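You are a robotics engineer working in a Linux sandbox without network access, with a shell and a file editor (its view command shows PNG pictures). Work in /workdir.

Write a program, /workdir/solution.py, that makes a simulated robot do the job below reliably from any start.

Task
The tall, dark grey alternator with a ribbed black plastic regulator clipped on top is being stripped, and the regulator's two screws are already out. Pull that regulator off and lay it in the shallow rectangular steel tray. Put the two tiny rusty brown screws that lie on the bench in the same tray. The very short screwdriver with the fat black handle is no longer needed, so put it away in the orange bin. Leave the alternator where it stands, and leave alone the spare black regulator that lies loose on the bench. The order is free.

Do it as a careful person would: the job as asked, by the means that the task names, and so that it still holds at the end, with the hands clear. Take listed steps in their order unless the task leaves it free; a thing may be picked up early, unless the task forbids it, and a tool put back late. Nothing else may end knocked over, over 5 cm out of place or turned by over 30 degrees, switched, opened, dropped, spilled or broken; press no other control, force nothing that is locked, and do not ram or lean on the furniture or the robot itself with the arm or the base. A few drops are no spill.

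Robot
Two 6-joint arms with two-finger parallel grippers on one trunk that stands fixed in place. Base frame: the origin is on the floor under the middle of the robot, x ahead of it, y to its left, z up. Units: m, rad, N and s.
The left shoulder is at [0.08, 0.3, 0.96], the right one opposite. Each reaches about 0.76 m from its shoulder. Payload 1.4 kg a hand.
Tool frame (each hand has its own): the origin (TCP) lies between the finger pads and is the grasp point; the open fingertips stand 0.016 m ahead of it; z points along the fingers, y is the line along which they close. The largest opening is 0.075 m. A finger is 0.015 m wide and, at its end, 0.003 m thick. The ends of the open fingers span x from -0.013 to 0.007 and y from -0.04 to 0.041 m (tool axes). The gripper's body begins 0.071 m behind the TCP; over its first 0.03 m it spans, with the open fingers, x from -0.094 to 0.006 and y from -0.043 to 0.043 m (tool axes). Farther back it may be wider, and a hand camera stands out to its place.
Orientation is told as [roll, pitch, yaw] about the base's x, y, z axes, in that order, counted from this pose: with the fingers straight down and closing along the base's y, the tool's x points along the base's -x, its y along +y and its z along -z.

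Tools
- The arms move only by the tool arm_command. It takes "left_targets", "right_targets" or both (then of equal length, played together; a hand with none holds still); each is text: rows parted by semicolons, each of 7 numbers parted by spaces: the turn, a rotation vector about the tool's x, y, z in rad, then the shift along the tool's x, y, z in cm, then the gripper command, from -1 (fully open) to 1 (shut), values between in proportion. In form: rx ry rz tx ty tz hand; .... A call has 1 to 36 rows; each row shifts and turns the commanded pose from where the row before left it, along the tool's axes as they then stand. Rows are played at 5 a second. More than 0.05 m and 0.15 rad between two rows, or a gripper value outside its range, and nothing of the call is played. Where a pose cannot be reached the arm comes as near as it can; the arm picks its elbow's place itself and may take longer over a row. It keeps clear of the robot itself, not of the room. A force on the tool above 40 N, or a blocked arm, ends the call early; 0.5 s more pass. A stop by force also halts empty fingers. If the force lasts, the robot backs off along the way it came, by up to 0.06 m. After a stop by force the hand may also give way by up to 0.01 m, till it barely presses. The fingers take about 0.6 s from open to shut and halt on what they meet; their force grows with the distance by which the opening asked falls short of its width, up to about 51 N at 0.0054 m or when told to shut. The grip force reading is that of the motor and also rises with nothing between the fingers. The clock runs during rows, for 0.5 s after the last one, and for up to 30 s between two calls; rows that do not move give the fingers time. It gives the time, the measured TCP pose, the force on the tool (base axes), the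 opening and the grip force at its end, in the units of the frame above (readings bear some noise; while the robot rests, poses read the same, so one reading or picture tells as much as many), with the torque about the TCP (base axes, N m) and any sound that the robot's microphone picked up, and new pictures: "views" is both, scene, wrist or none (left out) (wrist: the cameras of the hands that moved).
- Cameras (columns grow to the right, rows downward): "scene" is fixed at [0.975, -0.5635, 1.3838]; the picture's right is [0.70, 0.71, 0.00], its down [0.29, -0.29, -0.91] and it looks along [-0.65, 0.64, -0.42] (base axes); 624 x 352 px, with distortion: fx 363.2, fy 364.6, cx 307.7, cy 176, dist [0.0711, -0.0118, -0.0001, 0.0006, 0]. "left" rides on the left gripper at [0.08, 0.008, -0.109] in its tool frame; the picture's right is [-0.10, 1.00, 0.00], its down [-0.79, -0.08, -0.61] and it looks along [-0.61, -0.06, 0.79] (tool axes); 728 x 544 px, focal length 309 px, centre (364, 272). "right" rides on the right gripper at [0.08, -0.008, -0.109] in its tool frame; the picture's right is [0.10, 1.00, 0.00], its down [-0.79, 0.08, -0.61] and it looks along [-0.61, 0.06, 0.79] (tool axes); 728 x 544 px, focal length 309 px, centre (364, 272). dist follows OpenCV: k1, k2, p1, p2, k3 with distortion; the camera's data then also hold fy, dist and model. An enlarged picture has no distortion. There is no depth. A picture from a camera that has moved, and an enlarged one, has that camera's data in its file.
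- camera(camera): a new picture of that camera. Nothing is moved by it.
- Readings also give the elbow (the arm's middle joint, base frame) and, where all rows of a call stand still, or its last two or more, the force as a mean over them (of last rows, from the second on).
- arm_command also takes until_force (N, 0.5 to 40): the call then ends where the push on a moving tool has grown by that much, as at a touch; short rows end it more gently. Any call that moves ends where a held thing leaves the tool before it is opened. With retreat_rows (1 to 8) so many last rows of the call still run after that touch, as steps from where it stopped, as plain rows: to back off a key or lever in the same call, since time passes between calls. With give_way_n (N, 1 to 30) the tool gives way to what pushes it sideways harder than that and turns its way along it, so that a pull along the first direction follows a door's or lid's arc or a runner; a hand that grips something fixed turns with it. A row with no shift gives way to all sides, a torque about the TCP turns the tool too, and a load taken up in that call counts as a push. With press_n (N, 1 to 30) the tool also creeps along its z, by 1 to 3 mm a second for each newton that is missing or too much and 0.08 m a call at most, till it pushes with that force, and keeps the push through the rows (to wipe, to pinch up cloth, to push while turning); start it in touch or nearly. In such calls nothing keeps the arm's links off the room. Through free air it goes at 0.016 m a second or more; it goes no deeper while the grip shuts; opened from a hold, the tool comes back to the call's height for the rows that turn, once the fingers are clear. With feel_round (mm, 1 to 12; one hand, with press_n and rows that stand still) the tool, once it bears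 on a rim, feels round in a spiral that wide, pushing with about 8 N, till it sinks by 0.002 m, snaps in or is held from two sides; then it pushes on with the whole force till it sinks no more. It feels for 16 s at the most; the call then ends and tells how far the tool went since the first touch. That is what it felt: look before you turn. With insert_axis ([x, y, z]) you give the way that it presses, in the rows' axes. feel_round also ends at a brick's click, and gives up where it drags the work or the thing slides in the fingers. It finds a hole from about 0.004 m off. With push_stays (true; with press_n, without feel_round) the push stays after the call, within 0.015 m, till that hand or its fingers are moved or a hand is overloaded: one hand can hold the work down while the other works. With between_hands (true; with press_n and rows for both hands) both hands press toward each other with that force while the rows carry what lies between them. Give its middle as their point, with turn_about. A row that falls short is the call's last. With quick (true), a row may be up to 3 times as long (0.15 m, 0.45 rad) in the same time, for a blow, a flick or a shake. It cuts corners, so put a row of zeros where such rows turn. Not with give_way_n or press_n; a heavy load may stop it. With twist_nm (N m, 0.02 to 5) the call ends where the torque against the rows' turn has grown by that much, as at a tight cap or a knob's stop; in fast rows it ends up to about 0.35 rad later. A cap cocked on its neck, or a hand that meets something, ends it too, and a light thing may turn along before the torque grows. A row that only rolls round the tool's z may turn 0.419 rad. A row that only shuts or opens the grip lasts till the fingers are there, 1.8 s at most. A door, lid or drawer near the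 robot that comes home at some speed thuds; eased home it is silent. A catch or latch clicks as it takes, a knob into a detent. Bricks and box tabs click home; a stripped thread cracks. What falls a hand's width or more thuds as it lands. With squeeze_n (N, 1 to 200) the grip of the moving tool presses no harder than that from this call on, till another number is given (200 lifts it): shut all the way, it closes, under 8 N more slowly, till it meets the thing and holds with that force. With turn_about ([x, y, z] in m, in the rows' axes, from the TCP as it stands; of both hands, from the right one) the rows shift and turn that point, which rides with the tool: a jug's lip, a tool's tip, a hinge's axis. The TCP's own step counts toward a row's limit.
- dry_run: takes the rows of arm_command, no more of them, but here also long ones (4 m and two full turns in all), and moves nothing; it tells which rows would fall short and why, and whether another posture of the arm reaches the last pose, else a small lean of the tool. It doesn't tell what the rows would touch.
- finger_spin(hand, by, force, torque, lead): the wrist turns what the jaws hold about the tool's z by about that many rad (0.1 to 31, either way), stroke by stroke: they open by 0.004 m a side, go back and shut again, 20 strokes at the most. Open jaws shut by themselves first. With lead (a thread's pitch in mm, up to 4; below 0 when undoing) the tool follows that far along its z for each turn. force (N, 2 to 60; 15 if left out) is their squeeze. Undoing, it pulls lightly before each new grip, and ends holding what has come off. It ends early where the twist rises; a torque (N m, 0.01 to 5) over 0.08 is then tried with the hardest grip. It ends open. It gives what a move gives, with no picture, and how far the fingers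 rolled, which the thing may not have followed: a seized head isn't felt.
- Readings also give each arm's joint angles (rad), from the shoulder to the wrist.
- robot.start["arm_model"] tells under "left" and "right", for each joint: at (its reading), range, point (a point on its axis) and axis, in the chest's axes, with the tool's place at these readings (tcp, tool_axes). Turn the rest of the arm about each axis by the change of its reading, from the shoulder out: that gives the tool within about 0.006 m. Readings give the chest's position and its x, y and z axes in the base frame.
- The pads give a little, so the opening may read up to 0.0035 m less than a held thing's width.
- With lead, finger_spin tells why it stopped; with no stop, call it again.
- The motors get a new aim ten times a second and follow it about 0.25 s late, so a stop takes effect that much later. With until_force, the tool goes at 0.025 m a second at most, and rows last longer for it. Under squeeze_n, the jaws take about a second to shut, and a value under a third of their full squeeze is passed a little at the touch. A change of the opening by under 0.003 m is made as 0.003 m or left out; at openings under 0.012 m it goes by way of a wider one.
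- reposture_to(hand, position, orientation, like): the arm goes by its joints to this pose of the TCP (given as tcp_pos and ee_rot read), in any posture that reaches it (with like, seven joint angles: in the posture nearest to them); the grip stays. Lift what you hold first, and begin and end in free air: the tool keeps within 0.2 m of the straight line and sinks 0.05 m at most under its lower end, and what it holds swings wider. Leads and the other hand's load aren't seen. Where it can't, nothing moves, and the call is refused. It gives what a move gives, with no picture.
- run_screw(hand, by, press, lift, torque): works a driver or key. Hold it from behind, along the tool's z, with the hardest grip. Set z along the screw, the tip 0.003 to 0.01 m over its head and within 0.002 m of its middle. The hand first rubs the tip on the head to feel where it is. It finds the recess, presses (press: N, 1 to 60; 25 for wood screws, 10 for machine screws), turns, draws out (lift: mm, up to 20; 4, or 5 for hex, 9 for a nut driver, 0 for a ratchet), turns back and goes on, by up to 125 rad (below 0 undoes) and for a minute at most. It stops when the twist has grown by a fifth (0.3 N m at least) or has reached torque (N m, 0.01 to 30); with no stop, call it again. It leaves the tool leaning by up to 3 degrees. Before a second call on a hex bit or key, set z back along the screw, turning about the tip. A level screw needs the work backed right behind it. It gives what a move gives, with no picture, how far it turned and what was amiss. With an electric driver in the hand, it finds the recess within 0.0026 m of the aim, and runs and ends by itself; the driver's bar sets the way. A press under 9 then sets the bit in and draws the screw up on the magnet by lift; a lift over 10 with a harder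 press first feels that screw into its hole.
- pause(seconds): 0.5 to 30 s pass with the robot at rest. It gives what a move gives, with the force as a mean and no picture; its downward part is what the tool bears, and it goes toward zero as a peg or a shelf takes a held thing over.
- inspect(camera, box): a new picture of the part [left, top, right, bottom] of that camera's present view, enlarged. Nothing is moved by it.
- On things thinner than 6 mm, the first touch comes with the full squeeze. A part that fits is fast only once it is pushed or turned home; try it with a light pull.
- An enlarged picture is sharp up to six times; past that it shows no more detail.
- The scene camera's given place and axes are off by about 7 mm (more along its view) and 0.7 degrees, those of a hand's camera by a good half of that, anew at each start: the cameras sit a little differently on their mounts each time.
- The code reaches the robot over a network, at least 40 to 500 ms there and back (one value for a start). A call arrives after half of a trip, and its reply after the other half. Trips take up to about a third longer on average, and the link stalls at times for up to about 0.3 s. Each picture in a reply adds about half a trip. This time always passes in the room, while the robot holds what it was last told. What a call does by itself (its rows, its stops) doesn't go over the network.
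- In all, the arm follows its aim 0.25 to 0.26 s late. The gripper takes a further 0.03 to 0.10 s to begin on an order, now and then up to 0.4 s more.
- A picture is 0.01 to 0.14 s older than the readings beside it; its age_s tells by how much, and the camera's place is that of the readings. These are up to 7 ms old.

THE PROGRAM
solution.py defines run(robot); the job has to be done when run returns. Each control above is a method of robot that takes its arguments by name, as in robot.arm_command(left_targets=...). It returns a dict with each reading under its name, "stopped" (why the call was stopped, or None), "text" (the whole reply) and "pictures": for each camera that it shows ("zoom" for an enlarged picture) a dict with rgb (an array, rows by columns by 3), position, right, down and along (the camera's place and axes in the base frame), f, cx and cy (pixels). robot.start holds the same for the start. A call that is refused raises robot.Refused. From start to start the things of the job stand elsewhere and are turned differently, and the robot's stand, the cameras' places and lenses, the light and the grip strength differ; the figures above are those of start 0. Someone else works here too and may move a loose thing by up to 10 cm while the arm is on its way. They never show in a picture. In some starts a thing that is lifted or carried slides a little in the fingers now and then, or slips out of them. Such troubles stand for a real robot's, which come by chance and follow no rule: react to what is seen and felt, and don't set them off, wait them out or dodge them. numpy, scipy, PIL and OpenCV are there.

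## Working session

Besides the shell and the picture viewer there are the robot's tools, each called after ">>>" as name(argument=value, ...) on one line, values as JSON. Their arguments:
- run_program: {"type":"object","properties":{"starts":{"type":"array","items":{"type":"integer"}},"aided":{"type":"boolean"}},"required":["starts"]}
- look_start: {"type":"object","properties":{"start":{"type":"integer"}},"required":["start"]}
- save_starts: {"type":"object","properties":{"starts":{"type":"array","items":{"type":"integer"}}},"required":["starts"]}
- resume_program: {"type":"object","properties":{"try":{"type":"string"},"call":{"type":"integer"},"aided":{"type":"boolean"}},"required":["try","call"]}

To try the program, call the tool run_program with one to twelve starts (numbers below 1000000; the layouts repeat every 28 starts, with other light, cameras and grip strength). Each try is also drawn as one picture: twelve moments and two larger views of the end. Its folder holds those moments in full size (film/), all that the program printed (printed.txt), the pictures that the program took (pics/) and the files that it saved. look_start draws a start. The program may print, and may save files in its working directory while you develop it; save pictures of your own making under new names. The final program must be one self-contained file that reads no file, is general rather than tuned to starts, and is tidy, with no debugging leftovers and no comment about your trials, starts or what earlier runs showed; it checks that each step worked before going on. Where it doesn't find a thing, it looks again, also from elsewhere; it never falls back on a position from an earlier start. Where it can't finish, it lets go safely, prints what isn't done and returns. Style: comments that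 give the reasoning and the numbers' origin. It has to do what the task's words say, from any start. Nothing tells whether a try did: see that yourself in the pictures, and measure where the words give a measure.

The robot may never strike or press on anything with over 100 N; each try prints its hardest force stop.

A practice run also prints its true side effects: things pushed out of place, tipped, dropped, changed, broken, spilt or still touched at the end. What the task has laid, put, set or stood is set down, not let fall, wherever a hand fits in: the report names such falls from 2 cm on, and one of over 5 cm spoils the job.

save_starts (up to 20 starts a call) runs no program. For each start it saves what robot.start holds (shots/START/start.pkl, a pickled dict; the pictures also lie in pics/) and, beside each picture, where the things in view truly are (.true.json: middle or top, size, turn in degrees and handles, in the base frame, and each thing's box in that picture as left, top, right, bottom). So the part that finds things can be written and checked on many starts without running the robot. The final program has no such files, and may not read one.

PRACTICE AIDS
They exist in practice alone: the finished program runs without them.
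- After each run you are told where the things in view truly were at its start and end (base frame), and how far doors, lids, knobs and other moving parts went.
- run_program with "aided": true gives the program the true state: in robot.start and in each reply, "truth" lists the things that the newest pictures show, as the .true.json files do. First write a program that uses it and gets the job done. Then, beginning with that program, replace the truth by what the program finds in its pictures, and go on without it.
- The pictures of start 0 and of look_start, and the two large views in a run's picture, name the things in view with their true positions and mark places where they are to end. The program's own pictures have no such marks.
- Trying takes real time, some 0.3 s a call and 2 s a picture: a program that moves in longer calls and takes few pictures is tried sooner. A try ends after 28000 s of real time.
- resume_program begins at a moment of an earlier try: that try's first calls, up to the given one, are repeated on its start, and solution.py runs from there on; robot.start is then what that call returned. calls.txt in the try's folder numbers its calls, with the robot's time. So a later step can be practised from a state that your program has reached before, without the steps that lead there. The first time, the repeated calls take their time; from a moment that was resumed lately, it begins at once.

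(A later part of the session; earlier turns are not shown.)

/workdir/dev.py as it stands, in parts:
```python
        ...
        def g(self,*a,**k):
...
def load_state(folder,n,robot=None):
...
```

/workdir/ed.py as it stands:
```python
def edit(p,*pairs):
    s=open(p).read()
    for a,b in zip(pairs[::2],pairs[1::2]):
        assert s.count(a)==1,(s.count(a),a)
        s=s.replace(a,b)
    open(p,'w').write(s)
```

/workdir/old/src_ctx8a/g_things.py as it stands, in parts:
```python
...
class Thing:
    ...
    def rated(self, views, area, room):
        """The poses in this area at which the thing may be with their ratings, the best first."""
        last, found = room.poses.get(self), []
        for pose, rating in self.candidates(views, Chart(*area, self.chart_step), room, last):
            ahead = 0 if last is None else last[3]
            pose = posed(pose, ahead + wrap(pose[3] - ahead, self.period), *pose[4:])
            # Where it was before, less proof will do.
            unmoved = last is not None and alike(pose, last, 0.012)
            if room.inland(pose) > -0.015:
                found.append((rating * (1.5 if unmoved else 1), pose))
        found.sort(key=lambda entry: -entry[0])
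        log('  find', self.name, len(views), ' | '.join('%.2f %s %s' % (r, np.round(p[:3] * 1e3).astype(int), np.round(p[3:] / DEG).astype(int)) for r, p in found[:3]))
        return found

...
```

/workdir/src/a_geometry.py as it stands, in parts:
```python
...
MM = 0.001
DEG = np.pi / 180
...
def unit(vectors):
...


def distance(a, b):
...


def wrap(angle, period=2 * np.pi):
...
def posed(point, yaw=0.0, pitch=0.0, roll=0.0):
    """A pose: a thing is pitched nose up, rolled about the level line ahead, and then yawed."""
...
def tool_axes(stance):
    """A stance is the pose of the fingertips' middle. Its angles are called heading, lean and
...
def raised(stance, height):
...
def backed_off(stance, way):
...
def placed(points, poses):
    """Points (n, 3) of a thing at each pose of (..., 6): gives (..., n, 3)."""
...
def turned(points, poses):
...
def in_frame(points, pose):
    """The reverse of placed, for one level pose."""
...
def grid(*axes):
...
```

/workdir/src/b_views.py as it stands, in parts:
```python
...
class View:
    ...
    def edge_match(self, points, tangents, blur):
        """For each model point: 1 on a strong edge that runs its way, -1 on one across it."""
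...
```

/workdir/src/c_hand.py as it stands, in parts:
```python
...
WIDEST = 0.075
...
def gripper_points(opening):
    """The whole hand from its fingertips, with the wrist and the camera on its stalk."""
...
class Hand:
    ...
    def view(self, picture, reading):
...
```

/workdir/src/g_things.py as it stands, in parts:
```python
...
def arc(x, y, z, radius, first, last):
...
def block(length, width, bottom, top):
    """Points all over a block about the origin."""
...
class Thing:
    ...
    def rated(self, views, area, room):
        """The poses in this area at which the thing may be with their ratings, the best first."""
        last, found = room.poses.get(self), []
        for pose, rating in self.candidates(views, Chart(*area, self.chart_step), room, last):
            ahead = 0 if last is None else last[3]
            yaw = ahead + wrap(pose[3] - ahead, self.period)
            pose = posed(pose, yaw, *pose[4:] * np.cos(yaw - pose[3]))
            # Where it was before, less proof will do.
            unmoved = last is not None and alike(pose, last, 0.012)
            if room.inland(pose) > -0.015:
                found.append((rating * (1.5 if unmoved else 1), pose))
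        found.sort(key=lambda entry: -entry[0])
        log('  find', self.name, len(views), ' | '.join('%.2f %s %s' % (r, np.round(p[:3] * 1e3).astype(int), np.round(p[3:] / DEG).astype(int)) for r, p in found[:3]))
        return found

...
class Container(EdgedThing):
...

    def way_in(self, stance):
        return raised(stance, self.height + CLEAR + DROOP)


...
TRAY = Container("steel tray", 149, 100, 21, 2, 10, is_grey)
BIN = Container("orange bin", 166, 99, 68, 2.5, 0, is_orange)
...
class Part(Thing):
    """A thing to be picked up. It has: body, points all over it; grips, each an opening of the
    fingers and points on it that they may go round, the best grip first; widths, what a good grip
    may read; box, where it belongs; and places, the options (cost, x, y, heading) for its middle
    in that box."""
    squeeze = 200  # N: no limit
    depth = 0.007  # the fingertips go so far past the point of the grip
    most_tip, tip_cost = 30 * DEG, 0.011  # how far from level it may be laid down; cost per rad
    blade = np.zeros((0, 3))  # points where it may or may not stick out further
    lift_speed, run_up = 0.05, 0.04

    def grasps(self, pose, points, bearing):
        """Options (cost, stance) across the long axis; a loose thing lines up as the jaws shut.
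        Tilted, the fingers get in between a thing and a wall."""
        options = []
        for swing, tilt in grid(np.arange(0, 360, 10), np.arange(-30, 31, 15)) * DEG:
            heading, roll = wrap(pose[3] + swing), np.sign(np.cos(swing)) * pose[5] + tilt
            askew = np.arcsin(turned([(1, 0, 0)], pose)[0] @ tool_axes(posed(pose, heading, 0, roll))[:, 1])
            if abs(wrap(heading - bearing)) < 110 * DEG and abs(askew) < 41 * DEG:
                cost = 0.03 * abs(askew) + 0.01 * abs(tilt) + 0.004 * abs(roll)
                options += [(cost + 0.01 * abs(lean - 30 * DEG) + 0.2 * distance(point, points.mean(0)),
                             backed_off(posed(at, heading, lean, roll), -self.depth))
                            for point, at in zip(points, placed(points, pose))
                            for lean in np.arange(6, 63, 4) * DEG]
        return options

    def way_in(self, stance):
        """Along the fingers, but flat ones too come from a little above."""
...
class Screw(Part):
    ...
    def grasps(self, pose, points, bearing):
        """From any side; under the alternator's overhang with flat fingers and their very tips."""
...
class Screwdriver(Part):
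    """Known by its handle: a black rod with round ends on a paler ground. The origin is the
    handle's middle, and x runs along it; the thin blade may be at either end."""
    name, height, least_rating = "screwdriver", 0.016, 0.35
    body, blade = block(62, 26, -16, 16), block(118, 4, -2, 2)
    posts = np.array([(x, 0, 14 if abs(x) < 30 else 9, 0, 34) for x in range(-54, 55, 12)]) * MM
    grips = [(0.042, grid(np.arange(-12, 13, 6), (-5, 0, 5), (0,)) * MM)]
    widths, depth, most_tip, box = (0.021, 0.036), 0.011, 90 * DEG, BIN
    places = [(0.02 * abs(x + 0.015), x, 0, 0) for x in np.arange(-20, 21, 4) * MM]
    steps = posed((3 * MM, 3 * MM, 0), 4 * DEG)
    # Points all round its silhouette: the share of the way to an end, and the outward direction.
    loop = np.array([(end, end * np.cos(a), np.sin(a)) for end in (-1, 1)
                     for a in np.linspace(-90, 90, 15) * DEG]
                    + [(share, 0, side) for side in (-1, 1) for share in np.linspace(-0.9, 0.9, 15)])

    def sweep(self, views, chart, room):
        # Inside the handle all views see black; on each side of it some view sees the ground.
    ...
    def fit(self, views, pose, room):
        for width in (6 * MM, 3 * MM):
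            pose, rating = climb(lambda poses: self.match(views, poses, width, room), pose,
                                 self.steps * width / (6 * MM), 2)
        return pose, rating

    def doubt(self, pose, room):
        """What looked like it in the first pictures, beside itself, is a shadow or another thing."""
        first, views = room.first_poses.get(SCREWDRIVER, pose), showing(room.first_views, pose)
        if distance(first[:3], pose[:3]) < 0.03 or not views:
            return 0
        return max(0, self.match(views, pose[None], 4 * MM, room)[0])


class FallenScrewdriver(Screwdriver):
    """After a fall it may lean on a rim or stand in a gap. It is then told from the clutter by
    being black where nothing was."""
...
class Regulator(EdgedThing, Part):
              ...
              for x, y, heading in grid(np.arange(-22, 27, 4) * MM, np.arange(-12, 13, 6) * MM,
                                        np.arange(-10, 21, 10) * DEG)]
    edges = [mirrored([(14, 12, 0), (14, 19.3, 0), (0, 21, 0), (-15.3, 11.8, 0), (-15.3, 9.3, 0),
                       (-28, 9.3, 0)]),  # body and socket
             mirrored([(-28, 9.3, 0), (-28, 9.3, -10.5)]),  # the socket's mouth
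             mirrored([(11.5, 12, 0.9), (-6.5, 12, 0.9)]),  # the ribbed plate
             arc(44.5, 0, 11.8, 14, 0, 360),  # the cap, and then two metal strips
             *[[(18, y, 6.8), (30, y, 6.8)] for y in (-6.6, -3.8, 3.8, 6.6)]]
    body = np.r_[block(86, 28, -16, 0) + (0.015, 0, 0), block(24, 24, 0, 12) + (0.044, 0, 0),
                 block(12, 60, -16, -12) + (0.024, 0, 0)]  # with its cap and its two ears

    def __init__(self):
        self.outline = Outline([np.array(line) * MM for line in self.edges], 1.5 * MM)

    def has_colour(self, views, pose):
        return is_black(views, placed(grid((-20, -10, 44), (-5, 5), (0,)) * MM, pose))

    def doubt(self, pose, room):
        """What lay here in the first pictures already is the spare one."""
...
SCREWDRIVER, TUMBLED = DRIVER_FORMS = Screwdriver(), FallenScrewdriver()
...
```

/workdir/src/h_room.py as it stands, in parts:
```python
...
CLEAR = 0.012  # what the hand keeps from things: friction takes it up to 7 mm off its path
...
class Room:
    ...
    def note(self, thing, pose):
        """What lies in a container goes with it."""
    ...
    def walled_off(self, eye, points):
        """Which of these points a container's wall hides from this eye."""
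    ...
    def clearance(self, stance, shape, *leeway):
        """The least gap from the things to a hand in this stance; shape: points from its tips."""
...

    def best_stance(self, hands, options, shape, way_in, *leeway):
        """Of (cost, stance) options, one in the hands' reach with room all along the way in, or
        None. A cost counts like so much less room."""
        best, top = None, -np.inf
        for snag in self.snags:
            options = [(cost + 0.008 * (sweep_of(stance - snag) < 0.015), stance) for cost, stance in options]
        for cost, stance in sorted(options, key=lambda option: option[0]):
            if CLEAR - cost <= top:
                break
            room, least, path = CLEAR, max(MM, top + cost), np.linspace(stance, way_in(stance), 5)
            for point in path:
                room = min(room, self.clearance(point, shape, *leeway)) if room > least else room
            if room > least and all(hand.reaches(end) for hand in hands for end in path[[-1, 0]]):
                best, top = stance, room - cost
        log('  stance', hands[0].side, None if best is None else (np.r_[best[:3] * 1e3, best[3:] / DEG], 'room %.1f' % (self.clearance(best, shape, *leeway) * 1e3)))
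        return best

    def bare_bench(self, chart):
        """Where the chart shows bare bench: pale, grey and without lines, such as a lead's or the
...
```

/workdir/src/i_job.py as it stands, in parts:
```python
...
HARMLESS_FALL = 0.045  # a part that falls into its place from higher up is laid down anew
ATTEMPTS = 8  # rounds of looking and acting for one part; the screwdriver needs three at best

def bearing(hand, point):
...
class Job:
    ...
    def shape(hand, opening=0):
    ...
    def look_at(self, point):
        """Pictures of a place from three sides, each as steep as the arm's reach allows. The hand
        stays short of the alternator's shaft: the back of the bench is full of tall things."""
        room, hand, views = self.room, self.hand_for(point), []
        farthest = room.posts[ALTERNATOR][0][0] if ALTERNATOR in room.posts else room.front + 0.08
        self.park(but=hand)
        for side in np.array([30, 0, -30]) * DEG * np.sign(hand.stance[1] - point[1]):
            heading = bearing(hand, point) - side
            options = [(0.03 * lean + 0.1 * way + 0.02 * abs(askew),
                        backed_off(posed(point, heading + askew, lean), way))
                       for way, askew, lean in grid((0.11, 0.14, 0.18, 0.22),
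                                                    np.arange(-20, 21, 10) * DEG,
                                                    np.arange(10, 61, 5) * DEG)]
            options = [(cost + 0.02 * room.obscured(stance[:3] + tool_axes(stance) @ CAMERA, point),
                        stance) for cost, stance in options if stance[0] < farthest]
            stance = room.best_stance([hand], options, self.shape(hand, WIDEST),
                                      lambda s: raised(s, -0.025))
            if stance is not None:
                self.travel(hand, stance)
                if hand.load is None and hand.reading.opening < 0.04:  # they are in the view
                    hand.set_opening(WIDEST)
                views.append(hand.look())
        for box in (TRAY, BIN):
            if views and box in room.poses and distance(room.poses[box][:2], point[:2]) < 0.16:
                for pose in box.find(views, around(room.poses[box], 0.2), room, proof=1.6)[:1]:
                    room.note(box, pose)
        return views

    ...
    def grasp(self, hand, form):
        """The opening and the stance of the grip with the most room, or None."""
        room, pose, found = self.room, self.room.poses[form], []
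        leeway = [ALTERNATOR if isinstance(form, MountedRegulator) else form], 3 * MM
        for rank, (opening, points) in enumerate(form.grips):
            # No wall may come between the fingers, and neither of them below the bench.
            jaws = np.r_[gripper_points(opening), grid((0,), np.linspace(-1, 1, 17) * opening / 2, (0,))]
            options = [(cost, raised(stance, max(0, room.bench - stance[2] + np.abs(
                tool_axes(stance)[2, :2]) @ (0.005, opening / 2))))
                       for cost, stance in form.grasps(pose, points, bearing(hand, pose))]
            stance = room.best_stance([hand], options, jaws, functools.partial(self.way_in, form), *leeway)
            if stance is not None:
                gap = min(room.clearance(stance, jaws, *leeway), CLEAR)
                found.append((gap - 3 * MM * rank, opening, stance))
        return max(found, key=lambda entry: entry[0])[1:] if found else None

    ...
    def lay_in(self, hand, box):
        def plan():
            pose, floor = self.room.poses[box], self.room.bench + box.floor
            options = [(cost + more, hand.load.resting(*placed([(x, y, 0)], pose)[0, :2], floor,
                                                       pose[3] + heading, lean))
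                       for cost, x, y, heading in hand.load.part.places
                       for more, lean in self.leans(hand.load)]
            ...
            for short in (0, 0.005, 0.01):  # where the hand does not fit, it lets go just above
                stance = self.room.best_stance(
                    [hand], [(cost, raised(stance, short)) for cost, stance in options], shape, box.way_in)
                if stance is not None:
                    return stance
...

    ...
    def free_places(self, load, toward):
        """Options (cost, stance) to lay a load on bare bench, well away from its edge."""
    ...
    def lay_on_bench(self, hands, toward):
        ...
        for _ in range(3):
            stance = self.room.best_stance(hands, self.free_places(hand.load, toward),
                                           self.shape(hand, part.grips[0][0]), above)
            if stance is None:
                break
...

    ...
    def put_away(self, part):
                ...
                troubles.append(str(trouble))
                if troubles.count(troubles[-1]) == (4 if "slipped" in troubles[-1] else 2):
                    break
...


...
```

View /workdir/v/a.png

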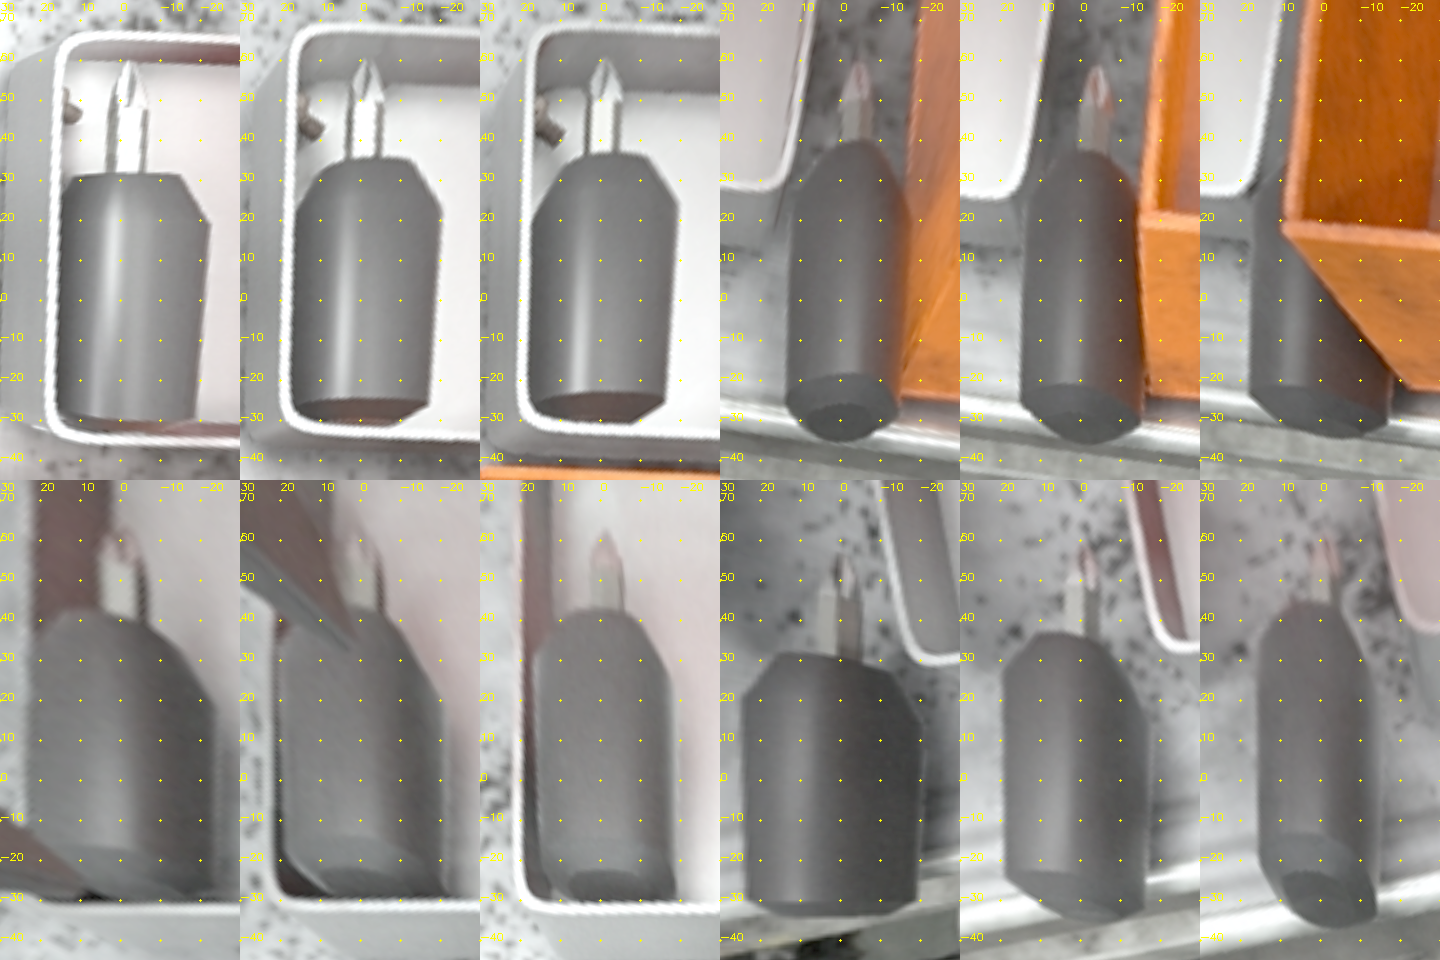

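```bash
cd /workdir; cat > /tmp/e.py <<'EOF'
exec(open('ed.py').read())
s=open('src/g_things.py').read()
a=s.index('    def grasps(self, pose, points, bearing):\n        """Options (cost, stance) across');b=s.index('    def way_in(self, stance):\n        """Along the fingers')
s=s[:a]+'''    def grasps(self, pose, opening, points, bearing):
        """Options (cost, stance) across the long axis; a loose thing lines up as the jaws shut.
        Tilted, or with their very tips, the fingers get at a thing that lies by a wall."""
        options, body, axis = [], placed(self.body, pose), turned([(1, 0, 0)], pose)[0]
        for swing, tilt in grid(np.arange(0, 360, 10), np.arange(-30, 31, 15)) * DEG:
            heading, roll = wrap(pose[3] + swing), np.sign(np.cos(swing)) * pose[5] + tilt
            askew = abs(np.arcsin(axis @ tool_axes(posed(pose, heading, 0, roll))[:, 1]))
            if abs(wrap(heading - bearing)) > 110 * DEG or askew > 41 * DEG:
                continue
            for (point, at), lean, depth in itertools.product(
                    zip(points, placed(points, pose)), np.arange(6, 63, 6) * DEG, self.depths):
                stance = backed_off(posed(at, heading, lean, roll), -depth)
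                x, y, z = ((body - stance[:3]) @ tool_axes(stance)).T
                between = (z < 0) & (0.83 * z - 0.007 < x) & (x < 0.007)  # the fingers' outline
                spare = opening / 2 - np.abs(y[between]).max(initial=0)
                if spare > 1.5 * MM:
                    options.append((0.03 * askew + 0.01 * abs(tilt) + 0.004 * abs(roll)
                                    + 0.01 * abs(lean - 30 * DEG) + 0.5 * (self.depths[0] - depth)
                                    + 0.2 * distance(point, points.mean(0)) + max(0, 0.005 - spare),
                                    stance))
        return options

'''+s[b:]
s=s.replace('def grasps(self, pose, points, bearing)','def grasps(self, pose, opening, points, bearing)')
open('src/g_things.py','w').write(s)
edit('src/g_things.py',
'''            yaw = ahead + wrap(pose[3] - ahead, self.period)
            pose = posed(pose, yaw, *pose[4:] * np.cos(yaw - pose[3]))
''','''            pose = posed(pose, ahead + wrap(pose[3] - ahead, self.period), *pose[4:])
''',
'''    depth = 0.007  # the fingertips go so far past the point of the grip
''','''    depths = (0.007, 0.003)  # the fingertips go so far past the point of the grip
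''',
'''    handle's middle, and x runs along it; the thin blade may be at either end."""
    name, height, least_rating = "screwdriver", 0.016, 0.35
    body, blade = block(62, 26, -16, 16), block(118, 4, -2, 2)
''','''    handle's middle, and x points to the blade. That is hard to see, so both ends get room for it."""
    name, height, period, least_rating = "screwdriver", 0.016, 2 * np.pi, 0.35
    body = np.array([(x, y, z) for x in np.linspace(-30, 32, 11) for y, z, _ in
                     arc(0, 0, 0, np.interp(x, (20, 32), (15.5, 7)), 0, 345)[::2]]) * MM
    blade = block(118, 4, -2, 2)
''',
'''    grips = [(0.042, grid(np.arange(-12, 13, 6), (-5, 0, 5), (0,)) * MM)]
    widths, depth, most_tip, box = (0.021, 0.036), 0.011, 90 * DEG, BIN
''','''    grips = [(0.042, grid((-10, 0, 10), (-3, 0, 3), (0,)) * MM),
             (0.020, grid((42, 45, 48), (-3, 0, 3), (0,)) * MM)]  # the blade stands off any wall
    widths, depths, most_tip, box = (0.004, 0.036), (0.011, 0.005), 90 * DEG, BIN
''',
'''                                 self.steps * width / (6 * MM), 2)
        return pose, rating
''','''                                 self.steps * width / (6 * MM), 2)
        both = [pose, posed(pose, pose[3] + np.pi, -pose[4])]
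        return max(both, key=lambda p: sum(self.blade_match(view, p, room) for view in views)), rating

    @staticmethod
    def blade_match(view, pose, room):
        """How plain the blade's two edges are, 6 mm apart and up to 4 mm off the handle's axis."""
        axis = turned([(1, 0, 0)], pose)[0]
        points = pose[:3] + grid(np.arange(-7, 8), np.arange(38, 51)).reshape(15, -1, 2) @ [
            unit(np.cross(axis, pose[:3] - view.place)), axis] * MM
        lines = (view.edge_match(points, axis, 1) * ~room.walled_off(view.place, points)).mean(1)
        return np.minimum(lines[:-6], lines[6:]).max()
''',
'''    body = np.r_[block(86, 28, -16, 0) + (0.015, 0, 0), block(24, 24, 0, 12) + (0.044, 0, 0),
                 block(12, 60, -16, -12) + (0.024, 0, 0)]  # with its cap and its two ears
''','''    body = np.r_[block(86, 19, -16, 0) + (0.015, 0, 0), block(20, 38, -16, 0) + (0.004, 0, 0),
                 block(24, 26, -16, 12) + (0.044, 0, 0),  # with its cap and its two ears
                 block(12, 60, -16, -12) + (0.024, 0, 0)]
''')
edit('src/h_room.py',
'''    def best_stance(self, hands, options, shape, way_in, *leeway):
        """Of (cost, stance) options, one in the hands' reach with room all along the way in, or
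        None. A cost counts like so much less room."""
''','''    def choose(self, hands, options, shape, way_in, *leeway):
        """Of (cost, stance) options, one in the hands' reach with room all along the way in, or
        None, and its merit. A cost counts like so much less room."""
''','''        return best

''','''        return best, top

''')
edit('src/i_job.py',
'''            stance = room.best_stance([hand], options, self.shape(hand, WIDEST),
                                      lambda s: raised(s, -0.025))
''','''            stance, _ = room.choose([hand], options, self.shape(hand, WIDEST),
                                    lambda s: raised(s, -0.025))
''',
'''form.grasps(pose, points, bearing(hand, pose))]
            stance = room.best_stance([hand], options, jaws, functools.partial(self.way_in, form), *leeway)
            if stance is not None:
                gap = min(room.clearance(stance, jaws, *leeway), CLEAR)
                found.append((gap - 3 * MM * rank, opening, stance))
''','''form.grasps(pose, opening, points, bearing(hand, pose))]
            stance, merit = room.choose([hand], options, jaws, functools.partial(self.way_in, form), *leeway)
            if stance is not None:
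                found.append((merit - 0.005 * rank, opening, stance))
                if merit > CLEAR - 0.005:  # no later grip can beat it
                    break
''',
'''                stance = self.room.best_stance(
''','''                stance, _ = self.room.choose(
''',
'''            stance = self.room.best_stance(hands, self.free_places(hand.load, toward),
                                           self.shape(hand, part.grips[0][0]), above)
''','''            stance, _ = self.room.choose(hands, self.free_places(hand.load, toward),
                                         self.shape(hand, part.grips[0][0]), above)
''',
'ATTEMPTS = 8 ','ATTEMPTS = 10 ',
'''(4 if "slipped" in troubles[-1] else 2)''','''(4 if "fingers" in troubles[-1] else 2)''')
EOF
python3 /tmp/e.py; cat > t41.py <<'EOF'
# grasp planning on a state with given screwdriver poses
exec(open('load.py').read())
job=load_state('runs/028_start24',151);room=job.room;h=job.hands[1];h.load=None
log=lambda *a:None
T,B=room.poses[TRAY],room.poses[BIN]
cases={'tray cross near':(T,(-57,-16,92)),'tray along bin side':(T,(0,-32,0)),'tray along alt side':(T,(0,32,0)),'tray far cross':(T,(57,0,90)),'tray far corner':(T,(12,-32,0)),'tray mid':(T,(0,0,20)),
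 'gap':(T,(0,-63,0)),'gap mouth':(T,(-95,-65,8)),'bin left wall':(B,(0,32,0)),'bin right wall':(B,(0,-32,0)),'bin left wall back':(B,(20,32,0)),'bin left wall rev':(B,(0,32,180)),'bin near corner':(B,(-48,32,0)),'bin near cross':(B,(-65,-14,90)),'bin far cross':(B,(65,-14,90)),'bin diag':(B,(-20,10,-45)),'bin mid':(B,(0,0,0)),'bin mid cross':(B,(0,-14,90))}
for n,(box,(x,y,a)) in list(cases.items())[int(sys.argv[1])::2]:
    p=placed([(x*MM,y*MM,0)],box)[0];pose=posed((*p[:2],room.bench+.016+.012*(n=='gap')),a*DEG);room.note(SCREWDRIVER,pose)
    for h in job.hands[::-1]:
        t0=time.time();g=job.grasp(h,SCREWDRIVER)
        if g: break
    if g:
        jaws=gripper_points(g[0]);print('%-20s'%n,h.side,'open %.0f'%(g[0]*1e3),(in_frame(g[1][:3],pose)*1e3).round(),(g[1][3:]/DEG).round(),'room %.1f'%(room.clearance(g[1],jaws,[SCREWDRIVER],3*MM)*1e3),'%.1fs'%(time.time()-t0))
    else: print('%-20s'%n,None,'%.1fs'%(time.time()-t0))
EOF
(OMP_NUM_THREADS=1 python3 t41.py 0 > /tmp/a.txt 2>&1 & OMP_NUM_THREADS=1 python3 t41.py 1 > /tmp/b.txt 2>&1; wait); cat /tmp/a.txt /tmp/b.txt | grep -v find
```

```text
tray cross near      right open 20 [48. -3. -4.] [92. 30.  0.] room 1.1 9.9s
tray along alt side  right open 20 [50. -1. -9.] [ 0. 30. 15.] room 2.7 6.2s
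tray far corner      right open 20 [47.  3. -4.] [ 0. 30.  0.] room 2.0 5.7s
gap                  None 8.7s
bin left wall        right open 20 [51. -2. -4.] [-30.  24.  30.] room 1.5 7.6s
bin left wall back   None 7.4s
bin near corner      right open 20 [50.  0. -9.] [10. 30. 15.] room 2.1 6.2s
bin far cross        right open 20 [52. -0. -8.] [100.  36. -30.] room 1.1 8.7s
bin mid              right open 42 [ 2.  0. -5.] [ 0. 24.  0.] room 2.3 2.1s
tray along bin side  right open 20 [47.  3. -4.] [ 0. 30.  0.] room 2.0 5.8s
tray far cross       None 10.8s
tray mid             right open 42 [  5.   0. -10.] [20. 30.  0.] room 15.5 0.7s
gap mouth            right open 42 [-6. -1. -3.] [-12.  54.   0.] room 1.0 8.3s
bin right wall       right open 20 [51.  2. -4.] [ 30.  24. -30.] room 1.4 4.8s
bin left wall rev    right open 20 [44.  2. -5.] [ 0. 12. 15.] room 1.4 6.3s
bin near cross       None 6.0s
bin diag             right open 20 [45. -0. -4.] [-45.  36.   0.] room 2.9 5.0s
bin mid cross        right open 42 [-6. -2. -8.] [-90.  30.  15.] room 10.9 1.2s
```

```bash
cd /workdir && cat build.sh && wc -l src/*.py && ls runs | tail -10
```

```text
#!/bin/sh
# dev build: src + dev helpers + extra files
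cat src/*.py dev.py "$@" > solution.py
  163 src/a_geometry.py
   90 src/b_views.py
  195 src/c_hand.py
   98 src/d_calibration.py
   24 src/e_survey.py
   66 src/f_charts.py
  459 src/g_things.py
  233 src/h_room.py
  462 src/i_job.py
 1790 total
034_start24
035_start23
036_start23
037_start23
038_start23
039_start21
040_start21
041_start24
042_start24
043_start24
```

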